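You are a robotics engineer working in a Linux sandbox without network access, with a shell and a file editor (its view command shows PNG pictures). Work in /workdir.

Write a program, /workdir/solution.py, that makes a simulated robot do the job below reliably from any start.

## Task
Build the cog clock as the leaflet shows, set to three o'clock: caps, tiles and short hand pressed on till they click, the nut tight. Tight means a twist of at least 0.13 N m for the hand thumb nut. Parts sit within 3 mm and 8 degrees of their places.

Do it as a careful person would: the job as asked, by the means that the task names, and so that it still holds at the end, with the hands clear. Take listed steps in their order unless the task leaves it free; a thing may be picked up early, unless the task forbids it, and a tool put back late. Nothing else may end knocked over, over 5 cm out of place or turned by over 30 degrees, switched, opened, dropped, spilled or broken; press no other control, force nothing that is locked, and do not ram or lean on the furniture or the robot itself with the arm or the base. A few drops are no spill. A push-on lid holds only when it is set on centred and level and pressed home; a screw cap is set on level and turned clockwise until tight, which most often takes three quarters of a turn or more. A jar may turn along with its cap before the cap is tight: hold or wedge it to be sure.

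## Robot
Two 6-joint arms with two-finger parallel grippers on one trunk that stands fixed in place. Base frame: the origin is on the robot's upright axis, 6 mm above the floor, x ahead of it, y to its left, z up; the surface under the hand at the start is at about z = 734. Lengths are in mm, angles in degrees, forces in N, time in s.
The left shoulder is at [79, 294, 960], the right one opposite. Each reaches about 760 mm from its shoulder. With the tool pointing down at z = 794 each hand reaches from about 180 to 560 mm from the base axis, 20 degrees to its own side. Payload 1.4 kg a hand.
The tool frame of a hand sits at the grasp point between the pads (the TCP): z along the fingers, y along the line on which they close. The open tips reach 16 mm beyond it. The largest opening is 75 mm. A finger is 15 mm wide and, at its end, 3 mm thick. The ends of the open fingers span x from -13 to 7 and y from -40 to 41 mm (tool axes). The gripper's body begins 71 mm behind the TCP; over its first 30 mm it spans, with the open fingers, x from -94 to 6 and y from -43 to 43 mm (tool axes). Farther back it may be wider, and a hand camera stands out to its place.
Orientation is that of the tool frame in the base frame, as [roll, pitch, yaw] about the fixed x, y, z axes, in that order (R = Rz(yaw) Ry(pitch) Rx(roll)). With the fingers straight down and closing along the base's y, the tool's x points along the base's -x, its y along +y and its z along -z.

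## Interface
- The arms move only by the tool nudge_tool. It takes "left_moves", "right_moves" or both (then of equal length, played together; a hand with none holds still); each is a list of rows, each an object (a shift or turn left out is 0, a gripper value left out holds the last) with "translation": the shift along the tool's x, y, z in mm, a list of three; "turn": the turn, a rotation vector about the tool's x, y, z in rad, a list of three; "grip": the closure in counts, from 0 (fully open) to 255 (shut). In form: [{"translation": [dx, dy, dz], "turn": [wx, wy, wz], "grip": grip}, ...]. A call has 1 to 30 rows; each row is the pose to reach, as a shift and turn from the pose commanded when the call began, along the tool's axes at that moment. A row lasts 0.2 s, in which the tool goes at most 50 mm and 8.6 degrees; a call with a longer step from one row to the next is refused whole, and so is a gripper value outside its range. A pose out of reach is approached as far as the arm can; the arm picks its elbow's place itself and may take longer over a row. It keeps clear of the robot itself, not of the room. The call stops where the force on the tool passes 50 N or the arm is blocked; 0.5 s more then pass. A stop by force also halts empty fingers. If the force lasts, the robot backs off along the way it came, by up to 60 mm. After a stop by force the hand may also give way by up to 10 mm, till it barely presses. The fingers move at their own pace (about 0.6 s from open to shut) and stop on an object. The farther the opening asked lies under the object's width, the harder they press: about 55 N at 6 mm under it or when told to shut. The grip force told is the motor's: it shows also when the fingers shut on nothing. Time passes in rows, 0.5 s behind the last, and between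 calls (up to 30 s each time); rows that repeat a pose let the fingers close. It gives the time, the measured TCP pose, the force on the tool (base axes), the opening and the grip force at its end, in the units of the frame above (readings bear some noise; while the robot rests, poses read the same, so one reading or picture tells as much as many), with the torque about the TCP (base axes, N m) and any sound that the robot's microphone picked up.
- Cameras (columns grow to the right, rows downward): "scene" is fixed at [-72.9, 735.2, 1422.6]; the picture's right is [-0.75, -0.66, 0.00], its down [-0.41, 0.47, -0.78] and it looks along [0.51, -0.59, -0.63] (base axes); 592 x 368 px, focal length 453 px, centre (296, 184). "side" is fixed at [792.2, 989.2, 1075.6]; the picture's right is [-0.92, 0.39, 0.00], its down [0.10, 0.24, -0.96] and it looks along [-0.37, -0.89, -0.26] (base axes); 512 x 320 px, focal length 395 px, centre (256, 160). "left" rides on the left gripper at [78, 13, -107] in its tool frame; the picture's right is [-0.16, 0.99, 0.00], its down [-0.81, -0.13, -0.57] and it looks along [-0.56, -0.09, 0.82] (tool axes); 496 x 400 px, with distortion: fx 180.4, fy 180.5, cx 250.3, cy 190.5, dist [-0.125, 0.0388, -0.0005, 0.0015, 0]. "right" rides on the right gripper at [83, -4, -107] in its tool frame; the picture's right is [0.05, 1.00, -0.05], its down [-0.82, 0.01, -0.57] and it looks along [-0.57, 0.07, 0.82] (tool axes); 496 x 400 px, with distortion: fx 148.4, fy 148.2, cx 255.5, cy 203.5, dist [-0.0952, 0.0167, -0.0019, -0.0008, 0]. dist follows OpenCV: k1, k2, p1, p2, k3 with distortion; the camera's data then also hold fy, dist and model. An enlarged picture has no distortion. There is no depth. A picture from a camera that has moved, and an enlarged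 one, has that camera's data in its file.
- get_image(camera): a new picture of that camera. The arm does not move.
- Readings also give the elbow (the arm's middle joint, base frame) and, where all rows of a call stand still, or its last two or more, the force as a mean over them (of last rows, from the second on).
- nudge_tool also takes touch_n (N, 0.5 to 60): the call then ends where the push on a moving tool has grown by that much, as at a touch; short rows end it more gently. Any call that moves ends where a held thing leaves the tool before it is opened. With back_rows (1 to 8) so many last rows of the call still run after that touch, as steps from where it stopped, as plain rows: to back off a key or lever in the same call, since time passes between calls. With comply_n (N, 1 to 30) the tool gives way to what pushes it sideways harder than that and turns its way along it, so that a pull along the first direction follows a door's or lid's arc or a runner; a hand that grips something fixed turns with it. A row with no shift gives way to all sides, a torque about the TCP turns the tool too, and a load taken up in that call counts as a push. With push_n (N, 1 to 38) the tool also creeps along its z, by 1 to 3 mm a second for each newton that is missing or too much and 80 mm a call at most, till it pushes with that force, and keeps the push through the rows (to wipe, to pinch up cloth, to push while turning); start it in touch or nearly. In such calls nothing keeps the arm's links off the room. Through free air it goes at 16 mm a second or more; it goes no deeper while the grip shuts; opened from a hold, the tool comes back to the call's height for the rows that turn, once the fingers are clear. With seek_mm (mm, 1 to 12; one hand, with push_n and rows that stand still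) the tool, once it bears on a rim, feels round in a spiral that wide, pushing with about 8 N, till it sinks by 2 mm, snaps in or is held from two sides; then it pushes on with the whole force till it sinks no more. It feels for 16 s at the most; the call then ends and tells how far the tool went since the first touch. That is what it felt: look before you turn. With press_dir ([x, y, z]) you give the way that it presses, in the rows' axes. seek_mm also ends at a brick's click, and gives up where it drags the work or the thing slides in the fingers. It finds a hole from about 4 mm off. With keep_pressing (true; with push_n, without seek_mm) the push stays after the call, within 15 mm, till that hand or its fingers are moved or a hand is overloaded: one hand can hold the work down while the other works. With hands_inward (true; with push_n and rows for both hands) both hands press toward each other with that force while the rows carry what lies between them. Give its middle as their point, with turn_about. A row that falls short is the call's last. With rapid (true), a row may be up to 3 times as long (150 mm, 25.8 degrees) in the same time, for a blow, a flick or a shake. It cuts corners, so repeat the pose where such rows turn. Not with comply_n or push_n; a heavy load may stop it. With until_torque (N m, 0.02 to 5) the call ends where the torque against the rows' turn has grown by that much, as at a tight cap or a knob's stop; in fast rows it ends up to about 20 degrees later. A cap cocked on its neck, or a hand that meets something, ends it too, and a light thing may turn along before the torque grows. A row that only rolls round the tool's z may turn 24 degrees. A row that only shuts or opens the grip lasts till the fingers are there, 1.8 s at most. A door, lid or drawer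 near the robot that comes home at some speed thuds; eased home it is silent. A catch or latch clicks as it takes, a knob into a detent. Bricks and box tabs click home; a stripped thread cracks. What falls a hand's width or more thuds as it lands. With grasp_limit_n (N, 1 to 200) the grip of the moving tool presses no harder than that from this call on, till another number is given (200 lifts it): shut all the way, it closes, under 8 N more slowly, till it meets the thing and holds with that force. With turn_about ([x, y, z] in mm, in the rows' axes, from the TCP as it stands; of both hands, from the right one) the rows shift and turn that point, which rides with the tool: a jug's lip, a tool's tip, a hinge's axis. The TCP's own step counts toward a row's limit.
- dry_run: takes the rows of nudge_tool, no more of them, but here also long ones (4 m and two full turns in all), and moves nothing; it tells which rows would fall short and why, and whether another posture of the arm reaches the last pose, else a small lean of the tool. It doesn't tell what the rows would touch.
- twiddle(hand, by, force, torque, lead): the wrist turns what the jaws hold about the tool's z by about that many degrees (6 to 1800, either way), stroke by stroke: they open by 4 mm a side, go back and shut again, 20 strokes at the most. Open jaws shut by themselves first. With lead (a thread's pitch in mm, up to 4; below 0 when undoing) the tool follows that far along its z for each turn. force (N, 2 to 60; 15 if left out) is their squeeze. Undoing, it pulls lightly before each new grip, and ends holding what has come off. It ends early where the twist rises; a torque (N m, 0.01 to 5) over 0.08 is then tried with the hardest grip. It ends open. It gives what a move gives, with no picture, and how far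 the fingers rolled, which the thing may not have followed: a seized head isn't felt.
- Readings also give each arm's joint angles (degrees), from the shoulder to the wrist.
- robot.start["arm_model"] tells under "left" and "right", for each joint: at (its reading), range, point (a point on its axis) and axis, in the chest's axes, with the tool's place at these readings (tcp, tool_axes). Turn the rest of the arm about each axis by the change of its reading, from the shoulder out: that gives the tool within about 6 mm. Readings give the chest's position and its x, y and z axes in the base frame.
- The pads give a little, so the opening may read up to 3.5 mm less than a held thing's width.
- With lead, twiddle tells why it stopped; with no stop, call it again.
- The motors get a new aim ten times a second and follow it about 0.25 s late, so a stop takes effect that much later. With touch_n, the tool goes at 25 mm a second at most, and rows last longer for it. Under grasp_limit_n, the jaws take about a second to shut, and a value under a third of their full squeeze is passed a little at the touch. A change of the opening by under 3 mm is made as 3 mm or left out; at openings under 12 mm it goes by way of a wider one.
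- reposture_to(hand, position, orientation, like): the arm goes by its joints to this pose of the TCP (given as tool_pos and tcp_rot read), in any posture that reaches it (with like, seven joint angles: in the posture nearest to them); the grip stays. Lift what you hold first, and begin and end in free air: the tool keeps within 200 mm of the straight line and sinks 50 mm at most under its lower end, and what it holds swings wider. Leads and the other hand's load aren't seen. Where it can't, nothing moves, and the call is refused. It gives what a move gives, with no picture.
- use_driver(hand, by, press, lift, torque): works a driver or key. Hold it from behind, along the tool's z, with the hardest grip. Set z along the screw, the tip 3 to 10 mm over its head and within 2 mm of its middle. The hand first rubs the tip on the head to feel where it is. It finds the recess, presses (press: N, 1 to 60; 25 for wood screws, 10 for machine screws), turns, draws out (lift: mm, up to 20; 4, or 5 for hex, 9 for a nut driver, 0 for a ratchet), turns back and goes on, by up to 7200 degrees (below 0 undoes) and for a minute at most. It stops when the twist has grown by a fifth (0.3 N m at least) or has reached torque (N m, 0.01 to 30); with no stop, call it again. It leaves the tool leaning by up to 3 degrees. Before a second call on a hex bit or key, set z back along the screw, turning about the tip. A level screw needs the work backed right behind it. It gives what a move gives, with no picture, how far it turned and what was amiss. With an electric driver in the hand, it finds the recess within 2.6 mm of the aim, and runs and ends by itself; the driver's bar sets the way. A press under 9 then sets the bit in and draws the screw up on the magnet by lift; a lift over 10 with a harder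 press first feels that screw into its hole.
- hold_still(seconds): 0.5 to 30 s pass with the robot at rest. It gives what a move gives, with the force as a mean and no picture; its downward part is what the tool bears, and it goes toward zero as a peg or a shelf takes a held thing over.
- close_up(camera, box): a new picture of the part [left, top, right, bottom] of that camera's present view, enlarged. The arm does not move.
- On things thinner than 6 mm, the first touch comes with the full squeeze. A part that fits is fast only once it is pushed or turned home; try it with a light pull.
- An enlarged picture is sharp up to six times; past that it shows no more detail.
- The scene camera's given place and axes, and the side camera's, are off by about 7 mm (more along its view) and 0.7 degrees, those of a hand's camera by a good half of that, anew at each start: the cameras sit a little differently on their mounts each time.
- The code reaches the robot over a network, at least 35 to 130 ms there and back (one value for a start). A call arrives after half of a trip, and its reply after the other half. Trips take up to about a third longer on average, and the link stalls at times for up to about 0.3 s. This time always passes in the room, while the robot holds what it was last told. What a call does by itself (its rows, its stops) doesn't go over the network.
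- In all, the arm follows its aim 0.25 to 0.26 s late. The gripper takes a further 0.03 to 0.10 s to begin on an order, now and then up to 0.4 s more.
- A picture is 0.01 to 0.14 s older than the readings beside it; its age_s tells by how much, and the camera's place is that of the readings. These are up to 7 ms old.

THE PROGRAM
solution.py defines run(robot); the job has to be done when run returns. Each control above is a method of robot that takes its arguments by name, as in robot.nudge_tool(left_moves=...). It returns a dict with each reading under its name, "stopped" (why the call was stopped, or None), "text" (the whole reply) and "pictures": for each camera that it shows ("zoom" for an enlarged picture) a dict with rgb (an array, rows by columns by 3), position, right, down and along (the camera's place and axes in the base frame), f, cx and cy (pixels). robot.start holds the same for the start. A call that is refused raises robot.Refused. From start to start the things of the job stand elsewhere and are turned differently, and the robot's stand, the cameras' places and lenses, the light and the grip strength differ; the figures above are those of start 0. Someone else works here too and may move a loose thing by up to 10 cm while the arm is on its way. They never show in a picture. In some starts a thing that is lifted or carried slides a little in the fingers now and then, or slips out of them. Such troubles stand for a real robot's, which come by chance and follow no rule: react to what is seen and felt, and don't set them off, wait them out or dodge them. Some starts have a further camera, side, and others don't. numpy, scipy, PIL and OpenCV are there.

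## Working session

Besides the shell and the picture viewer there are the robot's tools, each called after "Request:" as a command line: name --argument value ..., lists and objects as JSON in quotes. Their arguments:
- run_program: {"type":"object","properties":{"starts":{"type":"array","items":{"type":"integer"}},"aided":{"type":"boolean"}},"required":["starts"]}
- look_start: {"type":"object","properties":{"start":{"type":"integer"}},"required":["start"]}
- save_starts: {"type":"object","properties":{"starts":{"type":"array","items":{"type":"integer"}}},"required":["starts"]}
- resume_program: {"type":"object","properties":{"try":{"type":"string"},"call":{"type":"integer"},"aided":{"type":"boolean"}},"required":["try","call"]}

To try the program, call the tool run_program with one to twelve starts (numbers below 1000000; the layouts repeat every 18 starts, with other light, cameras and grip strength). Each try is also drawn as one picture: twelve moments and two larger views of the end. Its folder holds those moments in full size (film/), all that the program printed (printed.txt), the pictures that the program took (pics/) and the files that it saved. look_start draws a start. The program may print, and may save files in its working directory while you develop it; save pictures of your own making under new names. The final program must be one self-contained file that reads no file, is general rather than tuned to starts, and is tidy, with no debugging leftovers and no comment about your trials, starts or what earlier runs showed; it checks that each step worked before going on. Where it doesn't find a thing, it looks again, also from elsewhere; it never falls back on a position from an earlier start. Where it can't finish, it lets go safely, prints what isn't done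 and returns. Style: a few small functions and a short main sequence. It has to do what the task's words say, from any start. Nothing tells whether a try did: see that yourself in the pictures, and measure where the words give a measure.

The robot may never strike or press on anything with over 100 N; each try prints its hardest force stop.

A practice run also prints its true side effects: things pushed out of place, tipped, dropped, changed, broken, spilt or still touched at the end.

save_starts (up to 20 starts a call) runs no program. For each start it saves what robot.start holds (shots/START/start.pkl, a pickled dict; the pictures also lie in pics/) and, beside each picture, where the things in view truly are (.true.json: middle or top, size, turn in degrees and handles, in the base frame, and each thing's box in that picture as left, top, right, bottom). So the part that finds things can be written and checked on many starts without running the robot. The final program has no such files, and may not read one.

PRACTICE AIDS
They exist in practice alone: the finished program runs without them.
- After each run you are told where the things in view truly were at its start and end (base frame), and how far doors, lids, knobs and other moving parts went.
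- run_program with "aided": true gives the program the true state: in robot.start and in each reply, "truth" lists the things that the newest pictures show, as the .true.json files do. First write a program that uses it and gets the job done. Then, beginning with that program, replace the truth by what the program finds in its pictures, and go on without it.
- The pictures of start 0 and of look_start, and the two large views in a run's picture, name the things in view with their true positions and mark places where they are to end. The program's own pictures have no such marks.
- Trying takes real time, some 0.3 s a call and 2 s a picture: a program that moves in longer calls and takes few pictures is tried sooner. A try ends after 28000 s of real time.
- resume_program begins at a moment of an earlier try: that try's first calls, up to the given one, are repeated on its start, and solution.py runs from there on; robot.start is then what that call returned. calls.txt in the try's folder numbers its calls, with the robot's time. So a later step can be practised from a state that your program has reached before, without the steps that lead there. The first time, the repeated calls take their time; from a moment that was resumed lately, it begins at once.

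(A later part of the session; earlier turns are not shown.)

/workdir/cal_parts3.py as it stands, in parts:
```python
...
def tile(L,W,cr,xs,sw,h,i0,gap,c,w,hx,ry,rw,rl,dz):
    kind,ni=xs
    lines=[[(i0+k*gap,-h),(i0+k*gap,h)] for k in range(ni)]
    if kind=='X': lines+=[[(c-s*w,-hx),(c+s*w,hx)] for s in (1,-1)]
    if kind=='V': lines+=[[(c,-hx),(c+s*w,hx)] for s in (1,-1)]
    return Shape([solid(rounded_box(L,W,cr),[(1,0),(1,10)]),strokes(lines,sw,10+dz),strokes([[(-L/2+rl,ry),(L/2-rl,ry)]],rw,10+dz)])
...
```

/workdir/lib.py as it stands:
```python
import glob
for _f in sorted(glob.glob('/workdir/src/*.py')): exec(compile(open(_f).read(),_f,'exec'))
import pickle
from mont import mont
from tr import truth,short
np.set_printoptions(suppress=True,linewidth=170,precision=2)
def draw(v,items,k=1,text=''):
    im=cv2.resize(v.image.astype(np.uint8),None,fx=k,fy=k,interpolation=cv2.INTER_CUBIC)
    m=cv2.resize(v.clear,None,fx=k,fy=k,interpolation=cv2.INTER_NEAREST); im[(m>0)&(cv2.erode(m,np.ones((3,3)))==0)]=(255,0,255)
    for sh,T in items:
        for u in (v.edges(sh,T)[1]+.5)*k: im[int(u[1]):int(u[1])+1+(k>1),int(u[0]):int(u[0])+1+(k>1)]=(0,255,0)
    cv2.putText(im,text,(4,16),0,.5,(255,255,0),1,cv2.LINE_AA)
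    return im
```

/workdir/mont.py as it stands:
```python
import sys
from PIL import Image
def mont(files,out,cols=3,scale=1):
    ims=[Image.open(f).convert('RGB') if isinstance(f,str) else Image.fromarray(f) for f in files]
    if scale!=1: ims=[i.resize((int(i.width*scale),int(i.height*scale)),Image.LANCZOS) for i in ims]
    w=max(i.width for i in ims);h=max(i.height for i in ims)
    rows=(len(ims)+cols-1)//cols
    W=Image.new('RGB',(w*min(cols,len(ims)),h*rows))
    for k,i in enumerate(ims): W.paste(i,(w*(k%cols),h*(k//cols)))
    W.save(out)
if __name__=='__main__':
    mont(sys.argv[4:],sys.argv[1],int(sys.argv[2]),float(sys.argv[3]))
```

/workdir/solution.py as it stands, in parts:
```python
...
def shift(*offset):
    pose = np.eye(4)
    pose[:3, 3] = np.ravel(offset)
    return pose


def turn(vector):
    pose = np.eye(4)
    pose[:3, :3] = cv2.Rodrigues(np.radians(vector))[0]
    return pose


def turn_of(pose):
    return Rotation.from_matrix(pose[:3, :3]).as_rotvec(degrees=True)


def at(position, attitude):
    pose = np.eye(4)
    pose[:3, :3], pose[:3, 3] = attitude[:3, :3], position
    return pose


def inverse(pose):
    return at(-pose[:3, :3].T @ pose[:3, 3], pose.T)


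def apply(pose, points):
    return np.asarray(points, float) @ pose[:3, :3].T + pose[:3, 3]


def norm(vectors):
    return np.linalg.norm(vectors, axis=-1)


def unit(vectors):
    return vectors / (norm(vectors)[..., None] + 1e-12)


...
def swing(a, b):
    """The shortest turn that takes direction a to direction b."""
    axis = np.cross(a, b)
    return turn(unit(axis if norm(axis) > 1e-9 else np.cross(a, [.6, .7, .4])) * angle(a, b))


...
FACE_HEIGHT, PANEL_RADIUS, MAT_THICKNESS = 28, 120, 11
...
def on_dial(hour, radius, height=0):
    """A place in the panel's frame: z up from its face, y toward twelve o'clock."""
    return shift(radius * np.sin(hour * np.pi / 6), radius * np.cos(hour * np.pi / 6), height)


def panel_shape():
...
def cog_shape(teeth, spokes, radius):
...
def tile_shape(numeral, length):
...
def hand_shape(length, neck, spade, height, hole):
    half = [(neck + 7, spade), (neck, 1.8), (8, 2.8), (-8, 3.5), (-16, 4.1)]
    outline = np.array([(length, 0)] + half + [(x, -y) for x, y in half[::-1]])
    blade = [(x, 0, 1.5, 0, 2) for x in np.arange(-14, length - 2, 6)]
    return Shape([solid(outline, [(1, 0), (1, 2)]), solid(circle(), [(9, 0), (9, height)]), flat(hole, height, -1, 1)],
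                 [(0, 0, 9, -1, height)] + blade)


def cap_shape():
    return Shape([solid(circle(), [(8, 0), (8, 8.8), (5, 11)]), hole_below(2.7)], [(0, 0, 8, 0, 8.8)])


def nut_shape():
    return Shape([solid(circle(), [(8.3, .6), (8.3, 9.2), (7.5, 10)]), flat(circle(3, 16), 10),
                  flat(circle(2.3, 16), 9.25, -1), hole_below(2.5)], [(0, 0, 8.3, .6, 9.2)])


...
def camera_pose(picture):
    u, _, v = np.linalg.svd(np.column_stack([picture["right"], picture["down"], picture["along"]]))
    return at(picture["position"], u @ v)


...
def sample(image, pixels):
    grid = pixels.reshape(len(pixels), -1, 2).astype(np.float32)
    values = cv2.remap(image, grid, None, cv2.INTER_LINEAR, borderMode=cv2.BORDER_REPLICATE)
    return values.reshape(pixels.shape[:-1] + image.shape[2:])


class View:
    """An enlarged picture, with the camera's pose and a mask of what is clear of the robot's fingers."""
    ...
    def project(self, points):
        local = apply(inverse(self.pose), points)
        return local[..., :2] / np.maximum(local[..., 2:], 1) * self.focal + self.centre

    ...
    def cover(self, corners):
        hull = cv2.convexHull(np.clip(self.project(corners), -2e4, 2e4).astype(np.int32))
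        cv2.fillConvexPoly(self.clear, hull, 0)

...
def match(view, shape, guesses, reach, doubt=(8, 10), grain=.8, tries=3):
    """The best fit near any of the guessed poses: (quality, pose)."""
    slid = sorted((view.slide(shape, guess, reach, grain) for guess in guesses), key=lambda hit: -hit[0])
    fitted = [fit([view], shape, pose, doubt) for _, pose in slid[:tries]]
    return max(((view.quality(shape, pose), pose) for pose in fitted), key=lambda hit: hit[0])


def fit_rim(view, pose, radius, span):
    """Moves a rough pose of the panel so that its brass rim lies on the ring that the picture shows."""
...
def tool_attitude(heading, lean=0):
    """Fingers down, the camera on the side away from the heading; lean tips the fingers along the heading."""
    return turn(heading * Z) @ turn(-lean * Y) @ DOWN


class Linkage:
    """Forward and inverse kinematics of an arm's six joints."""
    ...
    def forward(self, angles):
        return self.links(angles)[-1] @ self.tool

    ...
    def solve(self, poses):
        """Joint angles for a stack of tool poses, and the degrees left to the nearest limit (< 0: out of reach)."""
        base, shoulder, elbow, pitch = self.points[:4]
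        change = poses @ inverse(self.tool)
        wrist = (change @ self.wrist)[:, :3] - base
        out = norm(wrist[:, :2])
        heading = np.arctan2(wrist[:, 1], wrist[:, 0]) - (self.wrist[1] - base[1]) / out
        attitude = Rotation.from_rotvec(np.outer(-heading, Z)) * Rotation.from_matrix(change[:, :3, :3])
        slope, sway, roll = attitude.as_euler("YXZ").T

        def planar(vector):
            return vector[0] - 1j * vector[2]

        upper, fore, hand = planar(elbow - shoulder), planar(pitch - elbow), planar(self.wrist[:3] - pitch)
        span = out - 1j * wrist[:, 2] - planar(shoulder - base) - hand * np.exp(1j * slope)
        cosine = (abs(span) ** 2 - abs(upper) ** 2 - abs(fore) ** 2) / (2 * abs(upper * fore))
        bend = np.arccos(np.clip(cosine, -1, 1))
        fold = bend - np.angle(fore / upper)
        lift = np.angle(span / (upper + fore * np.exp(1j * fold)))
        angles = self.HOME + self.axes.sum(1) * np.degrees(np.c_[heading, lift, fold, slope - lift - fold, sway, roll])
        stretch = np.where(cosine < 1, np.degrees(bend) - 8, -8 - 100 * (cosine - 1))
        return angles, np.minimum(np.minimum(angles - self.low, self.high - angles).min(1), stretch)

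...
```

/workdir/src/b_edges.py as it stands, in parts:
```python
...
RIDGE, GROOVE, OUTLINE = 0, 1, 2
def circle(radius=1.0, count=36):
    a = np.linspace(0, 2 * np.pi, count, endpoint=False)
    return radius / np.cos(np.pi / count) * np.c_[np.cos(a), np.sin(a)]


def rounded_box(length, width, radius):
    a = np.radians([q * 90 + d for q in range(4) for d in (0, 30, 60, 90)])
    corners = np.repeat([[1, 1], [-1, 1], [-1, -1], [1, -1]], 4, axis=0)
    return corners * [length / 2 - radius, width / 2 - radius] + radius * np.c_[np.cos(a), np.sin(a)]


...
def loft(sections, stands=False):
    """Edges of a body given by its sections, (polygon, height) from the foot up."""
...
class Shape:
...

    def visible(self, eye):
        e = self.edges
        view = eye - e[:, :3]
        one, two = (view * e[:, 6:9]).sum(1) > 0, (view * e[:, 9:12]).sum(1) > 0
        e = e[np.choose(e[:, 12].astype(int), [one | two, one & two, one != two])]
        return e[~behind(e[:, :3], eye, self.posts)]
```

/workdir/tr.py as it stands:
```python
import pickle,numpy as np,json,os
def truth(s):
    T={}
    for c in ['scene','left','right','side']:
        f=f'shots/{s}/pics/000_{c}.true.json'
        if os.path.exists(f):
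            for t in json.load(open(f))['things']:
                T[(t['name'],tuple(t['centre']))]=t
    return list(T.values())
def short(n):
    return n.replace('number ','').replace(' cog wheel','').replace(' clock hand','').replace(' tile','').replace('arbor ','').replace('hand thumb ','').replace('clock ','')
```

View /workdir/start0/pics/000_scene.png

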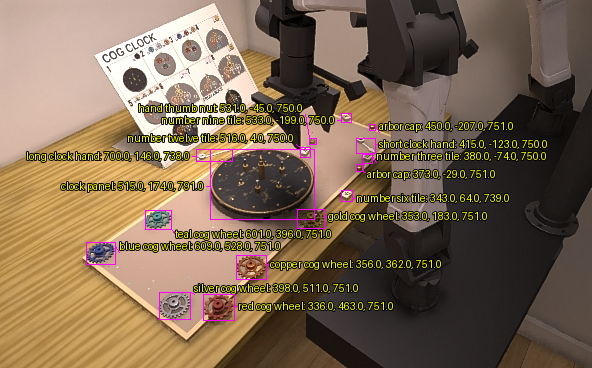

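```bash
cd /workdir && cat an2.py cal_finger.py t1.py t2.py t3.py
```

```text
from lib import *
D=pickle.load(open('an1.pkl','rb')); s=pickle.load(open('shots/9/start.pkl','rb'))
for side in ('left','right'):
    k=Linkage(s['arm_model'][side],s['chest position'])
    E=[d for d in D if d['side']==side and d.get('qual',0)>.3]
    M=np.mean([inverse(d['T'])@camera_pose(d['pic']) for d in E],0)
    for d in E:
        d['qf']=k.angles(camera_pose(d['pic'])@inverse(M))
        L=k.links(d['qf']); P=[apply(l,p) for l,p in zip(L,k.points)]; A=[l[:3,:3]@a for l,a in zip(L,k.axes)]
        com=[(1,(P[1]+P[2])/2,1.2),(2,(P[2]+P[3])/2,.9),(3,P[4],.4),(4,P[5],.35),(5,apply(d['T'],[-40,0,-100]),.7)]
        d['tau']=np.array([sum(m*9.81e-3*A[j]@np.cross(c-P[j],-Z) for i,c,m in com if i>=j) for j in range(6)])
    R=[d for d in E if d['tag']=='rand']
    def res(x,mode,E=R):
        out=[]
        for d in E:
            q=d['qf']+np.r_[0,x[:4],0]+(mode>0)*d['tau']*np.r_[0,x[17:21],0]+(mode>1)*np.tanh(d['tau']/.05)*np.r_[0,0,0,x[21:23],0]
            C=k.forward(q)@M@at(x[4:7],turn(x[7:10])); c=d['cam'].copy(); c[:3,3]*=1+x[16]
            C2=at([435,73,777]+x[10:13],turn([0,0,-85+x[13]]))@c
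            tip=apply(inverse(M),[0,0,0])
            out.append(np.r_[apply(C2,tip)-apply(C,tip),3*turn_of(C2@inverse(C))])
        return np.array(out)
    print(side,len(R),'raw',res(np.r_[np.zeros(16),-.0375,np.zeros(6)],0).std(0))
    for mode in (0,1,2):
        r=least_squares(lambda x:np.r_[res(x,mode).ravel(),x*.02],np.zeros(23));x=r.x
        print(mode,res(x,mode).std(0),'off',x[:4],'mount',x[4:10],'pan',x[10:14],'s',round(1+x[16],4),x[17:])
    pickle.dump((x,M,E),open(f'an2{side}.pkl','wb'))
    if side=='left':
      for j in range(6):
        F=[d for d in E if d['tag']==f'j{j}']; q0=k.angles(F[-1]['cmd'])
        def true(d):
            c=d['cam'].copy(); c[:3,3]*=1+x[16]
            return k.angles(at([435,73,777]+x[10:13],turn([0,0,-85+x[13]]))@c@inverse(M@at(x[4:7],turn(x[7:10]))))
        if j in(0,3): print('cmd ',np.array([k.angles(d['cmd'])[j]-q0[j] for d in F]))
        print(j,'read-cmd',np.array([d['qf'][j]-k.angles(d['cmd'])[j] for d in F]))
        print('  true-read',np.array([true(d)[j]-d['qf'][j] for d in F]))
from lib import *
def fingers(opening,t0,t1,zk,t2,sl,gap,xb,rx):
    g=opening/2+gap; E=[]
    secs=[(-35,xb-51*sl,6,t2),(zk,xb-(16-zk)*sl,6,t1),(14.5,xb-1.5*sl,6,t0),(16,xb,6-rx,t0-1)]
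    for s in (1,-1):
        e=loft([(np.array([(a,s*g),(b,s*g),(b,s*(g+t)),(a,s*(g+min(t,5)))])[::s],z) for z,a,b,t in secs]); e[:,12]=OUTLINE; E.append(e[e[:,2]>-34])
    return Shape(E)
sets=[]
for f in ('runs/007_start9/D.pkl','runs/009_start4/D.pkl'):
    D=pickle.load(open(f,'rb'))
    for side in ('left','right'):
        S=[(View(d['pic'],inverse(d['T'])@camera_pose(d['pic'])),d['opening']) for d in D if d['tag']=='grip' and d['side']==side and d['opening']>5]
        if S: sets.append(S); print([(d['grip'],d['opening']) for d in D if d['tag']=='grip' and d['side']==side])
par=dict(t0=3,t1=6.5,zk=-9,t2=18,sl=.9,gap=0,xb=-6,rx=1.5); keys=['t0','t1','zk','t2','sl','gap','xb']
poses=[match(S[1][0],fingers(S[1][1],**par),[shift(S[1][0].pose[:3,2]*d) for d in (-6,-3,0,3,6)],10,doubt=(.3,5),grain=.5)[1] for S in sets]
for reach in (8,8,6,6,4,4,3,3,2,2,2,2):
    n=len(keys)+6*len(sets);H=np.diag([1.]*len(keys)+([20]*3+[.01]*3)*len(sets));b=np.zeros(n);st=[]
    for g,S in enumerate(sets):
        b[len(keys)+6*g:][:3]-=20*turn_of(poses[g])
        for v,o in S:
            sh=fingers(o,**par); off,w,sl=v.offsets(sh,poses[g],reach); P=v.edges(sh,poses[g])[0]
            idx=norm(apply(poses[g],sh.edges[:,:3])[None]-P[:,None]).argmin(1); J=np.zeros((len(P),n))
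            for j,k in enumerate(keys):
                e2=fingers(o,**{**par,k:par[k]+1e-5}).edges
                if len(e2)==len(sh.edges): J[:,j]=((e2-sh.edges)[idx,:3]*sl[:,3:]).sum(1)/1e-5
            J[:,len(keys)+6*g:][:,:6]=sl; H+=J.T@(J*w[:,None]); b+=J.T@(w*off); st.append(np.median(abs(off)))
    x=np.linalg.solve(H,b)
    for j,k in enumerate(keys): par[k]+=x[j]
    for g in range(len(sets)): y=x[len(keys)+6*g:]; poses[g]=at(poses[g][:3,3]+y[3:6],turn(y[:3])@poses[g])
print({k:round(float(v),2) for k,v in par.items()},np.array(st)); print([(p[:3,3],turn_of(p)) for p in poses])
mont([draw(sets[g][i][0],[(fingers(sets[g][i][1],**par),poses[g])]) for g,i in ((0,1),(2,0),(2,1))],'v/a.png',3)
def main(robot):
    L=Arm(robot,'left');R=Arm(robot,'right')
    C=np.array([435,74,785.]); rng=np.random.default_rng(0)
    R.move(at((250,-300,950),tool_attitude(0)))
    for a in (L,R):
        h=a.k.heading(C); n=0
        while n<24:
            T=at(C+rng.uniform([-110,-130,110],[110,130,220]),tool_attitude(h+rng.uniform(-95,95),rng.uniform(-20,25))@turn(X*rng.uniform(-20,20)))
            c=apply(inverse(T@a.mount),C)
            if a.k.solve(T[None])[1][0]<4 or abs(c[0]/c[2])>.4 or not -.75<c[1]/c[2]<-.2: continue
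            (a.sync(T) if n%4==0 else a.move(T,hold=2)); a.look(C,150,"rand"); n+=1
        T=at(C+[0,0,105],tool_attitude(h,5 if a is L else 20)); a.move(T,hold=2); a.log('pre')
        print(extra(a.sync(T))); a.look(C,150,'sync')
        q0=a.k.angles(T)
        for j in range(6):
            for d in [.5,1,1.5,2,1.6,1.2,.8,.4,0,-.5,-1,-2,0]:
                a.move(a.k.forward(q0+np.eye(6)[j]*d*(1 if j<3 else 2))); a.look(C,150,f'j{j}')
        a.take(robot.hold_still(seconds=5)); a.look(C,150,'still')
        a.move(at((330,330 if a is L else -200,900),tool_attitude(0)))
        for g in (0,60,120,180,220,255):
            a.move(a.cmd,grip=g,hold=2); a.look(apply(a.T,[0,0,-10]),70,'grip')
def main(robot):
    a=Arm(robot,'left'); rng=np.random.default_rng(0)
    T=at([440,150,860],tool_attitude(-20,5)); a.sync(T); a.move(T,hold=3); q0=a.k.angles(T)
    def play(qs,**kw):
        rows=[]
        for q in qs:
            M=inverse(a.cmd)@a.k.forward(q); rows.append({'translation':M[:3,3].tolist(),'turn':np.radians(turn_of(M)).tolist()})
        a.take(robot.nudge_tool(left_moves=rows,**kw)); a.cmd=a.k.forward(qs[-1])
    for j in range(4):
        for d in list(np.arange(.1,1.55,.1))+list(np.arange(1.4,-.35,-.1)):
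            play([q0+np.eye(6)[j]*d]); a.log(f'ramp{j}')
    F=np.array([.2,.5,.45,.7,.7,.8])
    for name,amps in [('none',[]),('d1',np.linspace(1.8,.5,8)*(-1)**np.arange(8)),('d2',np.repeat(np.linspace(1.6,.5,8)*(-1)**np.arange(8),2)),('d3',np.linspace(2.2,.6,20)*(-1)**np.arange(20))]:
        for k in range(8):
            q=q0+rng.normal(0,2,6); play([(q+q0)/2,q]); play([(q+q0)/2,q0]+[q0+F*x for x in amps]+[q0]); a.log(name)
    T=at([330,200,790],tool_attitude(-20,0)); a.move(shift(0,0,70)@T,grip=255); a.move(T)
    for k in range(40):
        a.move(shift(0,0,-2)@a.cmd,hold=2); a.log('press')
        if a.F[2]>33: break
    for k in range(8):
        a.move(shift(0,0,3)@a.cmd,hold=2); a.log('press')
def main(robot):
    a=Arm(robot,'left'); p=robot.start['pictures']['scene']; C=camera_pose(p)
    def scene(c,r):
        l=apply(inverse(C),c); u=l[:2]/l[2]*p['f']+[p['cx'],p['cy']]; h=r/l[2]*p['f']
        a.log('scene',robot.close_up(camera='scene',box=np.clip([u[0]-h,u[1]-h*.62,u[0]+h,u[1]+h*.62],0,[592,368,592,368]).round().tolist())['pictures']['zoom'])
    P=apply(C,[0,-45,560]); v=P-C[:3,3]; h=np.degrees(np.arctan2(v[1],v[0])); e=np.degrees(np.arcsin(-v[2]/norm(v))); print(P,h,e)
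    T=at(P,tool_attitude(h+90)@turn(X*-e)); 
    if abs(unit(v)@T[:3,1])<.99: T=at(P,tool_attitude(h+90)@turn(X*e))
    a.move(T,grip=255,hold=3); scene(apply(a.T,[0,0,-70]),170); scene(apply(a.T,[0,0,-5]),50)
    a.move(at(P,tool_attitude(h,e)),grip=190,hold=3); scene(apply(a.T,[0,0,-70]),170); scene(apply(a.T,[0,0,-5]),50)
    a.move(at([380,330,850],tool_attitude(0)),grip=190,hold=3)
    for g in (190,60): a.move(a.cmd,grip=g,hold=3); a.look(apply(a.T,[0,0,8]),22 if g>100 else 42,'grip')
```

```bash
cd /workdir && python3 -c "
from lib import *
s=pickle.load(open('shots/0/start.pkl','rb'))
print(s['arm_model'])
print({k:(v if k!='rgb' else v.shape) for k,v in s['pictures']['left'].items()})
for st in [0,1,2,14]:
    print('--',st)
    for t in truth(st): print({k:v for k,v in t.items() if k not in ('box',)}) if st==0 else print(short(t['name']),t['centre'],t.get('turn'),t.get('yaw'),end=' | ')
"; ls runs/009_start4; cat runs/009_start4/calls.txt | head -5
```

```text
{'left': {'at': [17.17, 14.67, 0.0, 88.53, 76.44, 90.26, 16.51], 'range': [[-148.0, 173.0], [-88.0, 118.0], [0.0, 0.0], [2.0, 175.0], [-88.0, 88.0], [2.0, 178.0], [-118.0, 118.0]], 'point': [[60.0, 300.0, -40.9], [79.1, 294.1, 0.0], [79.1, 294.1, 0.0], [143.0, 274.3, 255.4], [384.0, 199.9, 257.9], [422.2, 188.1, 184.2], [384.7, 199.9, 148.6]], 'axis': [[0.0, 0.0, -1.0], [0.2952, 0.9554, 0.0], [0.0, 0.0, 0.0], [0.2952, 0.9554, 0.0], [0.2952, 0.9554, 0.0], [0.9554, -0.2952, 0.0064], [-0.0075, -0.0024, 1.0]], 'slides': [False, False, False, False, False, False, False], 'tcp': [341.7, 200.7, 17.3], 'tool_axes': [[-0.9999, 0.0115, -0.0074], [0.0115, 0.9999, 0.0025], [0.0075, 0.0024, -1.0]]}, 'right': {'at': [46.71, 22.4, 0.0, 78.16, 78.97, 89.63, 46.23], 'range': [[-148.0, 173.0], [-88.0, 118.0], [0.0, 0.0],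 [2.0, 175.0], [-88.0, 88.0], [2.0, 178.0], [-118.0, 118.0]], 'point': [[60.0, -300.0, -40.9], [73.7, -285.4, 0.0], [73.7, -285.4, 0.0], [142.7, -212.2, 244.1], [315.4, -28.9, 258.1], [342.9, 0.3, 184.5], [315.8, -28.1, 148.8]], 'axis': [[0.0, 0.0, 1.0], [-0.7279, 0.6856, 0.0], [0.0, 0.0, 0.0], [-0.7279, 0.6856, 0.0], [-0.7279, 0.6856, 0.0], [-0.6856, -0.7279, -0.0081], [0.0008, 0.0104, -0.9999]], 'slides': [False, False, False, False, False, False, False], 'tcp': [271.9, -27.1, 17.8], 'tool_axes': [[-1.0, -0.0085, -0.0009], [-0.0085, 0.9999, 0.0104], [0.0008, 0.0104, -0.9999]]}}
{'position': array([ 262.9,  215.4, 1082.6]), 'right': array([0.17, 0.98, 0.01]), 'down': array([ 0.8 , -0.14,  0.58]), 'along': array([ 0.57, -0.09, -0.82]), 'f': 180.4, 'cx': 250.3, 'cy': 190.5, 'fy': 180.5, 'dist': array([-0.12,  0.04, -0.  ,  0.  ,  0.  ]), 'model': 'radial', 'age_s': 0.043, 'rgb': (400, 496, 3)}
-- 0
{'name': 'copper cog wheel', 'centre': [356.0, 362.0, 751.0], 'size': [55.0, 55.0, 12.0], 'yaw': 98.0, 'tilt': 0, 'foot_top_z': [745.0, 757.0]}
{'name': 'silver cog wheel', 'centre': [398.0, 511.0, 751.0], 'size': [53.0, 53.0, 12.0], 'yaw': 24.0, 'tilt': 0, 'foot_top_z': [745.0, 757.0]}
{'name': 'teal cog wheel', 'centre': [601.0, 396.0, 751.0], 'size': [53.0, 53.0, 12.0], 'yaw': 64.0, 'tilt': 0, 'foot_top_z': [745.0, 757.0]}
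{'name': 'gold cog wheel', 'centre': [353.0, 183.0, 751.0], 'size': [55.0, 55.0, 12.0], 'yaw': -18.0, 'tilt': 0, 'foot_top_z': [745.0, 757.0]}
{'name': 'red cog wheel', 'centre': [336.0, 463.0, 751.0], 'size': [51.0, 51.0, 12.0], 'yaw': 99.0, 'tilt': 0, 'foot_top_z': [745.0, 757.0]}
{'name': 'blue cog wheel', 'centre': [609.0, 528.0, 751.0], 'size': [52.0, 52.0, 12.0], 'yaw': -113.0, 'tilt': 0, 'foot_top_z': [745.0, 757.0]}
{'name': 'long clock hand', 'centre': [700.0, 146.0, 738.0], 'size': [101.0, 18.0, 8.0], 'yaw': -111.0, 'tilt': 0, 'foot_top_z': [734.0, 742.0]}
{'name': 'arbor cap', 'centre': [373.0, -29.0, 751.0], 'size': [16.0, 16.0, 11.0], 'yaw': -169.0, 'tilt': 0, 'foot_top_z': [745.0, 756.0]}
{'name': 'arbor cap', 'centre': [450.0, -207.0, 751.0], 'size': [16.0, 16.0, 11.0], 'yaw': -81.0, 'tilt': 0, 'foot_top_z': [745.0, 756.0]}
{'name': 'number twelve tile', 'centre': [516.0, 4.0, 750.0], 'size': [30.0, 18.0, 10.0], 'yaw': -74.0, 'tilt': 0, 'foot_top_z': [745.0, 755.0]}
{'name': 'number three tile', 'centre': [380.0, -74.0, 750.0], 'size': [21.0, 18.0, 10.0], 'yaw': 6.0, 'tilt': 0, 'foot_top_z': [745.0, 755.0]}
{'name': 'number six tile', 'centre': [343.0, 64.0, 739.0], 'size': [24.0, 18.0, 10.0], 'yaw': -86.0, 'tilt': 0, 'foot_top_z': [734.0, 744.0]}
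{'name': 'number nine tile', 'centre': [533.0, -199.0, 750.0], 'size': [27.0, 18.0, 10.0], 'yaw': 155.0, 'tilt': 0, 'foot_top_z': [745.0, 755.0]}
{'name': 'short clock hand', 'centre': [415.0, -123.0, 750.0], 'size': [75.0, 18.0, 9.0], 'yaw': 162.0, 'tilt': 0, 'foot_top_z': [745.0, 754.0]}
{'name': 'hand thumb nut', 'centre': [531.0, -45.0, 750.0], 'size': [17.0, 16.0, 10.0], 'yaw': -170.0, 'tilt': 0, 'foot_top_z': [745.0, 755.0]}
{'name': 'clock panel', 'centre': [515.0, 174.0, 791.0], 'size': [238.0, 259.0, 92.0], 'yaw': -87.0, 'tilt': 0, 'foot_top_z': [745.0, 837.0]}
-- 1
copper [555.0, 480.0, 750.0] None 67.0 | silver [358.0, 378.0, 750.0] None -29.0 | teal [702.0, 428.0, 740.0] None 158.0 | gold [320.0, 505.0, 750.0] None 158.0 | red [417.0, 476.0, 750.0] None 46.0 | blue [483.0, 378.0, 750.0] None 83.0 | long [632.0, 18.0, 749.0] None -45.0 | cap [471.0, 7.0, 750.0] None -25.0 | cap [601.0, -196.0, 750.0] None -141.0 | cap [477.0, -93.0, 750.0] None 132.0 | twelve [404.0, -194.0, 749.0] None -70.0 | three [371.0, -112.0, 749.0] None -18.0 | six [526.0, -6.0, 749.0] None 125.0 | nine [490.0, -159.0, 749.0] None 141.0 | short [336.0, -33.0, 738.0] None -87.0 | nut [347.0, 122.0, 749.0] None 161.0 | -- 2
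copper [353.0, 133.0, 746.0] None -133.0 | silver [484.0, 184.0, 748.0] None -42.0 | teal [669.0, 233.0, 748.0] None 143.0 | gold [404.0, 323.0, 748.0] None 48.0 | red [503.0, 276.0, 748.0] None -160.0 | blue [581.0, 226.0, 748.0] None -72.0 | long [677.0, -288.0, 746.0] None -104.0 | cap [449.0, -298.0, 747.0] None 0.0 | cap [381.0, -110.0, 747.0] None 69.0 | twelve [398.0, -287.0, 747.0] None 51.0 | three [556.0, -414.0, 736.0] None 116.0 | six [387.0, -161.0, 747.0] None -32.0 | nine [385.0, -39.0, 747.0] None 145.0 | short [513.0, -244.0, 746.0] None 91.0 | nut [508.0, -309.0, 747.0] None 172.0 | panel [545.0, -24.0, 787.0] None -86.0 | -- 14
copper [516.0, 353.0, 765.0] None -136.0 | silver [411.0, 388.0, 765.0] None -19.0 | teal [705.0, 320.0, 761.0] None -27.0 | gold [643.0, 397.0, 765.0] None 110.0 | red [407.0, 295.0, 765.0] None 173.0 | blue [532.0, 450.0, 765.0] None 79.0 | long [685.0, -57.0, 763.0] None 44.0 | cap [499.0, -91.0, 765.0] None -91.0 | cap [603.0, -123.0, 765.0] None -154.0 | cap [364.0, -180.0, 755.0] None -99.0 | twelve [429.0, -233.0, 764.0] None -166.0 | three [435.0, -80.0, 764.0] None -28.0 | six [419.0, -170.0, 764.0] None -95.0 | nine [360.0, -244.0, 754.0] None 99.0 | short [364.0, -122.0, 764.0] None 172.0 | nut [545.0, -67.0, 764.0] None -179.0 | D.pkl
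calls.txt
film
film.png
pics
printed.txt
solution.py
1 2.8 s nudge_tool
2 2.9 s close_up
3 3.1 s close_up
4 6.9 s nudge_tool
5 7.0 s close_up
```

```bash
cd /workdir
python3 - <<'EOF'
import re
s=open('/workdir/src/b_edges.py').read()
s=s.replace('''    def visible(self, eye):''','''    def scaled(self, factor):
        return Shape([self.edges * np.r_[[factor] * 3, np.ones(11)]], np.multiply(self.posts, factor))

    def visible(self, eye):''')
open('/workdir/src/b_edges.py','w').write(s)
EOF
cat > src/f_hand.py <<'EOF'
# ---------------------------------------------------------------- the gripper, in its tool frame

WIDEST, FINGERTIP = 75, 16
FINGER = [(-71, -94, 6, 20), (-55, -94, 6, 20), (-45, -58, 6, 20), (-35, -41, 6, 16.8), (-12.6, -26.4, 6, 7.45),
          (14.5, -8.8, 6, 2.54), (16, -7.86, 4.5, 1.54)]  # sections: z, from x, to x, thickness


def finger_sections(opening, side):
    inner = opening / 2 + .2
    return [(np.array([(back, inner), (front, inner), (front, inner + thick), (back, inner + min(thick, 5))])[::side]
             * [1, side], z) for z, back, front, thick in FINGER]


def fingers_shape(opening):
    edges = np.vstack([loft(finger_sections(opening, side)[3:]) for side in (1, -1)])
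    edges[:, 12] = OUTLINE
    return Shape([edges[edges[:, 2] > -34]])


def block(low, high):
    (x0, y0, z0), (x1, y1, z1) = low, high
    return np.array([(x, y, z) for z in (z0, z1) for x, y in ((x0, y0), (x1, y0), (x1, y1), (x0, y1))], float)


def gripper_blocks(opening):
    """The fingers and their housing, as blocks of eight corners."""
    rings = [[np.c_[polygon, [z] * 4] for polygon, z in finger_sections(opening, side)] for side in (1, -1)]
    return [np.vstack(pair) for finger in rings for pair in zip(finger, finger[1:])] + [
        block((-94, -45, -130), (6, 45, -71))]


def skin(corners, step):
    """Points all over the faces of a block."""
    cube = corners[[0, 1, 3, 2, 4, 5, 7, 6]].reshape(2, 2, 2, 3)
    shares = [np.linspace([1, 0], [0, 1], int(norm(np.diff(cube, axis=k)).max() / step) + 2) for k in range(3)]
    points = np.einsum("ai,bj,ck,ijkn->abcn", *shares, cube)
    return points[np.pad(np.zeros(np.subtract(points.shape[:3], 2), bool), 1, constant_values=True)]


def hand_points(opening, mount):
    camera = apply(mount, block((-15, -15, -33), (15, 15, 0)))
    wrist = block((-84, -40, -280), (-4, 40, -130))
    return np.vstack([skin(corners, 4 if corners[:, 2].min() > -40 else 9)
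                      for corners in gripper_blocks(opening) + [camera]] + [skin(wrist, 25)])


EOF
cat > src/g_bench.py <<'EOF'
# ---------------------------------------------------------------- what stands on the bench

class Part:
    """A piece of the kit. Its frame lies at the foot of its hole; pose is None while it has not been seen."""

    def __init__(self, name, kind, shape, seat, pin_top, sides, collar, height, scale):
        self.name, self.kind, self.shape = name, kind, shape.scaled(scale)
        self.seat = at(seat[:3, 3] * scale, seat)
        self.pin = (pin_top - seat[2, 3]) * scale
        self.sides, self.collar, self.height = np.multiply(sides, scale), collar * scale, height * scale
        self.round = kind in ("cog", "cap", "nut")
        self.clicks = kind in ("cap", "tile") or name == "short hand"
        self.pose, self.done = None, False


def kit(scale):
    """The parts in the leaflet's order, with the sides and heights between which the fingers can take them."""
    cogs = [("teal", 6, 16, 6, 27), ("silver", 2, 24, 4, 26.5), ("copper", 10, 20, 5, 28),
            ("blue", 4, 22, 5, 26), ("red", 8, 14, 3, 25.5), ("gold", 12, 18, 6, 28)]
    tiles = [("IX", 9, 27), ("VI", 6, 24), ("III", 3, 21), ("XII", 12, 30)]
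    rows = [(f"{colour} cog", "cog", cog_shape(*form), on_dial(hour, 50, 1 if hour % 4 else 14),
             11 if hour % 4 else 32, (17, 17), 4, 12) for colour, hour, *form in cogs]
    rows += [(f"cap at {hour}", "cap", cap_shape(), on_dial(hour, 50, 26), 32, (16, 16), 0, 11) for hour in (4, 8, 12)]
    rows += [(f"tile {numeral}", "tile", tile_shape(numeral, length), on_dial(hour, 98), 6, (length, 18), 0, 10)
             for numeral, hour, length in tiles]
    rows += [("short hand", "hand", hand_shape(60.3, 36.2, 7, 9, circle(4.9)), shift(0, 0, 40), 65, (18, 18), 2, 9),
             ("long hand", "hand", hand_shape(86.3, 62.2, 5, 8, rounded_box(8, 5.54, .01)),
              shift(0, 0, 49) @ turn(90 * Z), 65, (18, 18), 2, 8),
             ("nut", "nut", nut_shape(), shift(0, 0, 57), 65, (16.6, 16.6), 0, 10)]
    return [Part(*row, scale) for row in rows]


class Bench:
    """The panel's pose, the parts, and a map of how high things stand."""

    CELL, CORNER, CELLS = 1.5, np.array([0, -800]), (700, 1100)
    MAT = block((-365, -155, 0), (365, 145, 0))[:4]

    def __init__(self):
        self.panel, self.scale, self.shape, self.parts = None, 1., panel_shape(), []

    def cells(self, points):
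        return np.clip((points[..., :2] - self.CORNER) / self.CELL, 0, np.subtract(self.CELLS, 1)).round().astype(int)

    def level(self):
        return self.panel[2, 3] - FACE_HEIGHT * self.scale

    def relief(self, margin, without=None):
        """Heights over a grid of the bench, with everything widened by the margin."""
        if self.panel is None:
            return np.zeros(self.CELLS, np.float32)
        places = np.moveaxis(np.indices(self.CELLS), 0, -1) * self.CELL + self.CORNER
        ahead = (places - self.panel[:2, 3]) @ self.panel[:2, 1]
        heights = np.float32(self.level() + np.clip((ahead - 260) * 2.4, 0, 300))
        heights[places[..., 0] < 170] = 895
        for thing, pose in [(self, self.panel)] + [(part, part.pose) for part in self.parts if part is not without]:
            posts = thing.shape.posts + [(0, 0, PANEL_RADIUS * self.scale, 0, 0)] * (thing is self)
            for x, y, radius, foot, top in posts if pose is not None else []:
                ends = apply(pose, [(x, y, foot), (x, y, top)])
                (i, j), (k, m) = self.cells(ends.mean(0) + [[-radius - 2], [radius + 2]])
                inside = norm(places[i:k, j:m] - ends.mean(0)[:2]) < radius + .5
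                summit = ends[:, 2].max() + radius * norm(pose[:2, 2])
                heights[i:k, j:m] = np.maximum(heights[i:k, j:m], inside * summit)
        width = 2 * round(margin / self.CELL) + 1
        return cv2.dilate(heights, cv2.getStructuringElement(cv2.MORPH_ELLIPSE, (width, width)))

    def headroom(self, relief, points, poses):
        """For each of the poses, the least height of the points over the relief."""
        placed = np.float32(points) @ np.float32(poses[:, :3, :3].transpose(0, 2, 1)) + poses[:, None, :3, 3]
        cells = self.cells(placed)
        return (placed[..., 2] - relief[cells[..., 0], cells[..., 1]]).min(1)


EOF
cat > src/h_arm.py <<'EOF'
# ---------------------------------------------------------------- moving and looking

class Setback(Exception):
    """A step did not work out; it may be tried again."""


def between(a, b, share):
    return at(a[:3, 3] + share * (b[:3, 3] - a[:3, 3]), turn(share * turn_of(b @ inverse(a))) @ a)


def paced(poses, stride):
    """Even steps of at most stride mm and 7.5 degrees along a line of poses, without its first."""
    costs = [max(norm(b[:3, 3] - a[:3, 3]) / stride, norm(turn_of(b @ inverse(a))) / 7.5, 1e-6)
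             for a, b in zip(poses, poses[1:])]
    total = np.r_[0, np.cumsum(costs)]
    marks = np.interp(np.linspace(0, total[-1], int(total[-1]) + 2)[1:-1], total, range(len(poses)))
    return [between(poses[int(mark)], poses[int(mark) + 1], mark % 1) for mark in marks] + [poses[-1]]


class Arm:
    """One arm. Its poses are true ones: the motors' readings with the joints' offsets added."""

    LAG = np.array([.2, .5, .45, .7, .7, .8])  # degrees by which friction holds each joint back

    def __init__(self, robot, side, bench):
        self.robot, self.side, self.bench = robot, side, bench
        self.linkage = Linkage(robot.start["arm_model"][side], robot.start["chest position"])
        self.lens, self.offsets = robot.start["pictures"][side], np.zeros(6)
        self.note(robot.start)
        self.order, self.order_known, self.jaws = self.reading, False, WIDEST
        self.bracket = self.mount = inverse(self.reading) @ camera_pose(self.lens)
        self.part, self.hold = None, None

    def note(self, reply):
        attitude = Rotation.from_euler("xyz", reply[f"{self.side}_tcp_rot"], degrees=True).as_matrix()
        self.reading, self.opening = at(reply[f"{self.side}_tool_pos"], attitude), reply[f"{self.side}_opening"]
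        self.force, self.reply = np.array(reply[f"{self.side}_contact_force"]), reply

    def offset(self, pose, sign=1):
        return self.linkage.forward(self.linkage.angles(pose) + sign * self.offsets)

    @property
    def pose(self):
        return self.offset(self.reading)

    @property
    def aim(self):
        return self.offset(self.order)

    def play(self, poses, jaws=None, **options):
        """Goes through the poses, one to a row, and returns what the robot had to tell."""
        self.jaws = self.jaws if jaws is None else jaws
        orders, told = [self.offset(pose, -1) for pose in poses], ""
        for first in range(0, len(orders), 30):
            steps = inverse(self.order) @ orders[first:first + 30]
            rows = [{"translation": step[:3, 3].tolist(), "turn": np.radians(turn_of(step)).tolist(),
                     "grip": round(255 * (1 - self.jaws / WIDEST))} for step in steps]
            self.note(self.robot.nudge_tool(**{f"{self.side}_moves": rows}, **options))
            self.order, told = orders[first + len(rows) - 1], told + self.reply["text"]
            if self.reply["stopped"] or "out of reach" in self.reply["text"] or "push_n" in options:
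                self.order, self.order_known = self.reading, False
                break
        return told

    def glide(self, pose, stride=20, **options):
        return self.play(paced([self.aim, pose], stride), **options)

    def shaken(self, pose):
        """A dying shake about the pose, which frees the joints of their friction."""
        angles = self.linkage.angles(pose)
        sizes = np.linspace(1.8, .5, 8) * (-1) ** np.arange(8)
        return [self.linkage.forward(angles + size * self.LAG) for size in sizes] + [pose]

    def settle(self, pose):
        return self.play(paced([self.aim, pose], 15) + self.shaken(pose))

    def within_reach(self, pose):
        """The pose, leant outward about the fingertips as far as it takes to reach it."""
        axis, tip = turn(self.linkage.heading(pose[:3, 3]) * Z)[:3, 1], apply(pose, FINGERTIP * Z)
        for lean in range(0, 60, 2):
            leant = shift(tip) @ turn(-lean * axis) @ shift(-tip) @ pose
            if self.linkage.solve(leant[None])[1][0] > 0:
                return leant
        raise Setback(f"the {self.side} arm cannot reach there")

    def anchor(self):
        """Orders the present pose outright, since rows count from the last order and a stop leaves it unknown."""
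        attitude = Rotation.from_matrix(self.order[:3, :3]).as_euler("xyz", degrees=True)
        self.note(self.robot.reposture_to(hand=self.side, position=self.order[:3, 3].tolist(),
                                          orientation=attitude.tolist(),
                                          like=list(self.reply[f"{self.side}_joint angles"])))
        self.order_known = True

    def travel(self, goal, jaws=None, settle=False):
        """Goes up, across and down to the goal, no higher than it takes to clear everything."""
        start, bench = self.aim, self.bench
        line = np.array([self.linkage.forward(angles) for angles in
                         np.linspace(self.linkage.angles(start), self.linkage.angles(goal), 50)])
        points = hand_points(max(self.opening, jaws or 0), self.mount)
        if self.part:
            points = np.vstack([points, apply(self.hold, self.part.shape.edges[::3, :3])])
        room = bench.headroom(bench.relief(14, self.part), points, line)
        heights = line[:, 2, 3] + np.maximum(16 - room, 0)
        line[:, 2, 3] = np.minimum(np.maximum.accumulate(heights), np.maximum.accumulate(heights[::-1])[::-1])
        up, across, down = ([self.within_reach(pose) for pose in leg] for leg in
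                            (paced([start, line[0]], 5), line, paced([line[-1], goal], 5)))
        rows = paced([start] + up, 20) + up[-1:]
        if not self.order_known:
            self.play(rows)
            self.anchor()
            rows = []
        rows += paced(across, 30) + across[-1:] + paced(across[-1:] + down, 15)
        self.play(rows + (self.shaken(rows[-1]) if settle else rows[-1:]), jaws)
        if self.reply["stopped"]:
            raise Setback(self.reply["stopped"])

    def look(self, centre, radius):
        """An enlarged picture of what lies within the radius of a point."""
        lens, middle = self.lens, apply(inverse(self.pose @ self.mount), centre)
        rim = middle + radius * np.array([X, -X, .8 * Y, -.8 * Y])
        rays = np.c_[np.clip(rim[:, :2] / max(middle[2], 1), -1.8, 1.8), np.ones(4)]
        matrix = np.array([[lens["f"], 0, lens["cx"]], [0, lens["fy"], lens["cy"]], [0, 0, 1]])
        pixels = cv2.projectPoints(rays, np.zeros(3), np.zeros(3), matrix, np.array(lens["dist"]))[0][:, 0]
        low, high = np.clip([pixels.min(0), pixels.max(0)], 0, lens["rgb"].shape[1::-1]).round()
        if min(high - low) < 12:
            raise Setback("the place is out of the camera's sight")
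        picture = self.robot.close_up(camera=self.side, box=np.r_[low, high].tolist())["pictures"]["zoom"]
        tool = self.offset(camera_pose(picture) @ inverse(self.bracket))
        view = View(picture, tool @ self.mount)
        for corners in gripper_blocks(self.opening):
            view.cover(apply(tool, corners + .7 * np.sign(corners - corners.mean(0))))
        return view

    def viewpoints(self, centre, distance):
        """Poses from which the camera sees the point past the fingertips, the most upright first."""
        heading = self.linkage.heading(centre)
        choices = sorted(itertools.product(range(-10, 61, 5), (0, -20, 20), (0, -40, 40, -80, 80)),
                         key=lambda c: abs(c[0]) + abs(c[1]) + abs(c[2]) / 4)
        sight = self.mount[:3, 3] + distance * unit(np.array([-.17, 0, 1]))
        poses = np.array([shift(centre) @ tool_attitude(heading, lean) @ turn(sway * X) @ turn(roll * Z) @ shift(-sight)
                          for lean, sway, roll in choices])
        poses = poses[self.linkage.solve(poses)[1] > 8]
        return poses[self.bench.headroom(self.bench.relief(14), hand_points(WIDEST, self.mount), poses) > 25]


EOF
cat > src/i_calibrate.py <<'EOF'
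# ---------------------------------------------------------------- finding the panel and the arms' errors

def park(arm):
    arm.travel(at(arm.linkage.points[0] * [1, 1.2, 0] + [250, 0, 980], tool_attitude(0)))


def sight_panel(view, guess, turns):
    """The panel at its nominal size, fitted to a picture from a rough guess, or None."""
    for span in (50, 12):
        guess = fit_rim(view, guess, 114, span)
    quality, pose = match(view, NOMINAL_PANEL, [guess @ turn(by * Z) for by in turns], 6, grain=1.5)
    return pose if quality > .4 else None


def find_panel(arm):
    """Looks for a dark disc from one place after another."""
    for spot in ((380, 130), (380, 280), (330, -20), (450, 200)):
        arm.travel(at((*spot, 970), tool_attitude(arm.linkage.heading(np.array(spot)), 15)))
        level = arm.lens["position"][2] - 305
        view = arm.look(apply(arm.pose, (20, 0, 200)), 330)
        places = np.dstack([*np.mgrid[200:800:5, -400:500:5], np.full((120, 180), level)])
        pixels = view.project(places)
        seen = np.float32(sample(view.clear, pixels))
        disc = cv2.getStructuringElement(cv2.MORPH_ELLIPSE, (47, 47))
        dark = cv2.filter2D(seen * np.clip(1 - sample(view.smooth, pixels).mean(2) / 90, -.5, .5), -1, disc,
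                            borderType=cv2.BORDER_CONSTANT)
        guess = at(places.reshape(-1, 3)[dark.argmax()], turn(-90 * Z))
        pose = sight_panel(view, guess, range(-30, 31, 2))
        if pose is not None:
            return at(pose[:3, 3], swing(pose[:3, 2], Z) @ pose)
    raise Setback("the clock panel is nowhere to be seen")


def spread(arm, poses, count):
    """Some of the poses, as unlike each other in their joint angles as can be."""
    angles = arm.linkage.solve(poses)[0] * [3, 1, 1, 1, 2, .5]
    chosen = [0]
    while len(chosen) < count:
        chosen.append(norm(angles[:, None] - angles[chosen]).min(1).argmax())
    return poses[sorted(chosen, key=lambda index: angles[index, 5])]


def find_fingers(arm):
    """Sets the camera's place on the hand by where it sees the fingertips."""
    view = arm.look(apply(arm.pose, 2 * Z), 48)
    view.pose, view.clear[3:-3, 3:-3] = arm.bracket, 1
    guesses = [shift(depth * arm.bracket[:3, 2]) for depth in range(-12, 13, 3)]
    quality, pose = match(view, fingers_shape(arm.jaws), guesses, 12, doubt=(.3, 6), grain=.5)
    return quality, inverse(pose) @ arm.bracket


def gather_sightings(arm, bench):
    """Pairs of joint readings and the camera's pose over the panel; the best view of the fingers sets the mount."""
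    sightings, mounts = [], []
    poses = np.concatenate([arm.viewpoints(bench.panel[:3, 3], distance) for distance in (270, 350)])
    for pose in spread(arm, poses, 8):
        arm.travel(pose, jaws=55)
        view = arm.look(bench.panel[:3, 3], 175)
        panel = sight_panel(view, bench.panel, range(-14, 15, 2))
        mounts.append(find_fingers(arm))
        if panel is not None:
            sightings.append((arm.linkage.angles(view.pose @ inverse(arm.mount)), inverse(panel) @ view.pose))
    if len(sightings) < 4:
        raise Setback(f"the {arm.side} camera does not make out the panel")
    arm.mount = max(mounts, key=lambda hit: hit[0])[1]
    return sightings


def calibrate(arms, bench):
    """Finds the joints' offsets, the cameras' mounts and the panel's pose and size that explain all sightings."""
    park(arms[1])
    bench.panel, sightings = find_panel(arms[0]), []
    for arm in arms:
        sightings.append(gather_sightings(arm, bench))
        park(arm)

    def unpack(x):
        panel = shift(x[:3]) @ bench.panel @ turn(x[3] * Z)
        return panel, .96 + x[4], [(own[:6], turn(own[6:]) @ arm.mount) for arm, own in zip(arms, x[5:].reshape(2, 9))]

    def misfit(x):
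        panel, scale, errors = unpack(x)
        rows = [x / np.r_[50, 50, 50, 20, .04, np.tile([1, 1, 1, 3, 3, 3, .4, .4, .4], 2)]]
        for arm, (offsets, mount), pairs in zip(arms, errors, sightings):
            for angles, camera in pairs:
                seen = panel @ at(camera[:3, 3] * scale, camera) @ inverse(mount)
                error = inverse(arm.linkage.forward(angles + offsets)) @ seen
                rows += [apply(error, 60 * Z) / .8, turn_of(error) / .25]
        return np.concatenate(rows)

    bench.panel, bench.scale, errors = unpack(least_squares(misfit, np.zeros(23), loss="soft_l1", x_scale="jac").x)
    bench.shape, bench.parts = NOMINAL_PANEL.scaled(bench.scale), kit(bench.scale)
    for arm, (offsets, mount) in zip(arms, errors):
        arm.offsets, arm.mount = offsets, mount


EOF
python3 - <<'EOF'
s=open('/workdir/src/g_bench.py').read()
s=s.replace("None, 1., panel_shape(), []","None, 1., NOMINAL_PANEL, []")
s=s.replace("class Part:","NOMINAL_PANEL = panel_shape()\n\n\nclass Part:")
open('/workdir/src/g_bench.py','w').write(s)
EOF
cat > dev2.py <<'EOF'
# ---- development harness (not part of the final file)
import pickle,time,traceback
np.set_printoptions(suppress=True,linewidth=170,precision=2)
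D=[];TAG=['']
_look=Arm.look
def _logged(s,centre,radius):
    v=_look(s,centre,radius)
    D.append(dict(tag=TAG[0],side=s.side,rgb=v.image.astype(np.uint8),f=v.focal,cx=v.centre[0]+.5,cy=v.centre[1]+.5,pose=v.pose,clear=np.packbits(v.clear),centre=np.array(centre),radius=radius,t=s.reply['time'],tool=s.pose,opening=s.opening,hold=s.hold,part=s.part and s.part.name,panel=s.bench.panel,scale=s.bench.scale,n=NC[0]))
    v.index=len(D)-1
    return v
Arm.look=_logged
NC=[0];RT=[0.]
class Counting:
    def __init__(s,r): s._r=r; s.start=r.start; s.Refused=r.Refused
    def __getattr__(s,n):
        f=getattr(s._r,n)
        def g(**k):
            t=time.time()
            try: return f(**k)
            finally: NC[0]+=1; RT[0]+=time.time()-t
        return g
def extra(r):
    t=r if isinstance(r,str) else r['text']
    return ' | '.join(l for l in t.split('\n') if not l.startswith(('left_','right_','chest','time')))
def pv(T): return np.r_[T[:3,3],turn_of(T)]
def run(robot):
    t=time.time()
    try: main(Counting(robot))
    except Exception: print(traceback.format_exc()[-900:])
    print('calls',NC[0],'real %.0f s, in calls %.0f'%(time.time()-t,RT[0]))
    pickle.dump(D,open('D.pkl','wb'))
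EOF
cat > t4.py <<'EOF'
_ff=find_fingers
def find_fingers(arm):
    q,m=_ff(arm); print('  fing %.2f'%q,pv(m@inverse(arm.bracket))); return q,m
def main(robot):
    bench=Bench(); arms=[Arm(robot,s,bench) for s in ('left','right')]
    calibrate(arms,bench)
    print(pv(bench.panel),bench.scale,arms[1].reply['time'])
    for a in arms: print(a.offsets,pv(a.mount@inverse(a.bracket)))
EOF
cat >> lib.py <<'EOF'
def view_of(d):
    v=View(d,d['pose']); v.clear=np.unpackbits(d['clear'])[:v.clear.size].reshape(v.clear.shape); return v
def pv(T): return np.r_[T[:3,3],turn_of(T)]
def load(n): return pickle.load(open(glob.glob(f'/workdir/runs/{n:03d}_*/D.pkl')[0],'rb'))
EOF
cat src/*.py dev2.py t4.py > solution.py
python3 - <<'EOF'
import sys; sys.path.insert(0,'/workdir')
from lib import *
import time
class R: start=pickle.load(open('/workdir/shots/0/start.pkl','rb'))
b=Bench(); a=Arm(R,'right',b); b.panel=at((505,174,773),turn(-87*Z))
t=time.time(); r=b.relief(14); print(time.time()-t,len(hand_points(40,a.mount)))
t=time.time(); P=a.viewpoints(b.panel[:3,3],270); print(len(P),time.time()-t); print(a.linkage.solve(spread(a,P,8)))
EOF
```

```text
0.03917527198791504 3060
90 0.03430938720703125
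(array([[ 41.6 ,  30.39, 126.49, -35.8 ,  65.5 , -82.85],
       [ 59.23,  33.34, 122.67, -35.42, 100.73, -73.71],
       [ 69.02,  49.7 ,  76.35,  17.76, 124.59, -61.06],
       [ 47.33,  56.79,  37.35,  50.85,  90.3 ,   0.43],
       [ 40.45,  32.2 ,  95.73,   2.25,  85.14,  35.91],
       [ 26.59,  62.76,  41.86,  48.66,  59.52,  60.82],
       [ 22.83,  46.76,  98.55, -17.45,  49.97,  64.61],
       [ 52.19,  29.69, 124.83, -33.39, 114.64,  82.96]]), array([35.15, 44.29, 53.41, 15.61, 73.99, 20.12, 47.97, 35.04]))
```

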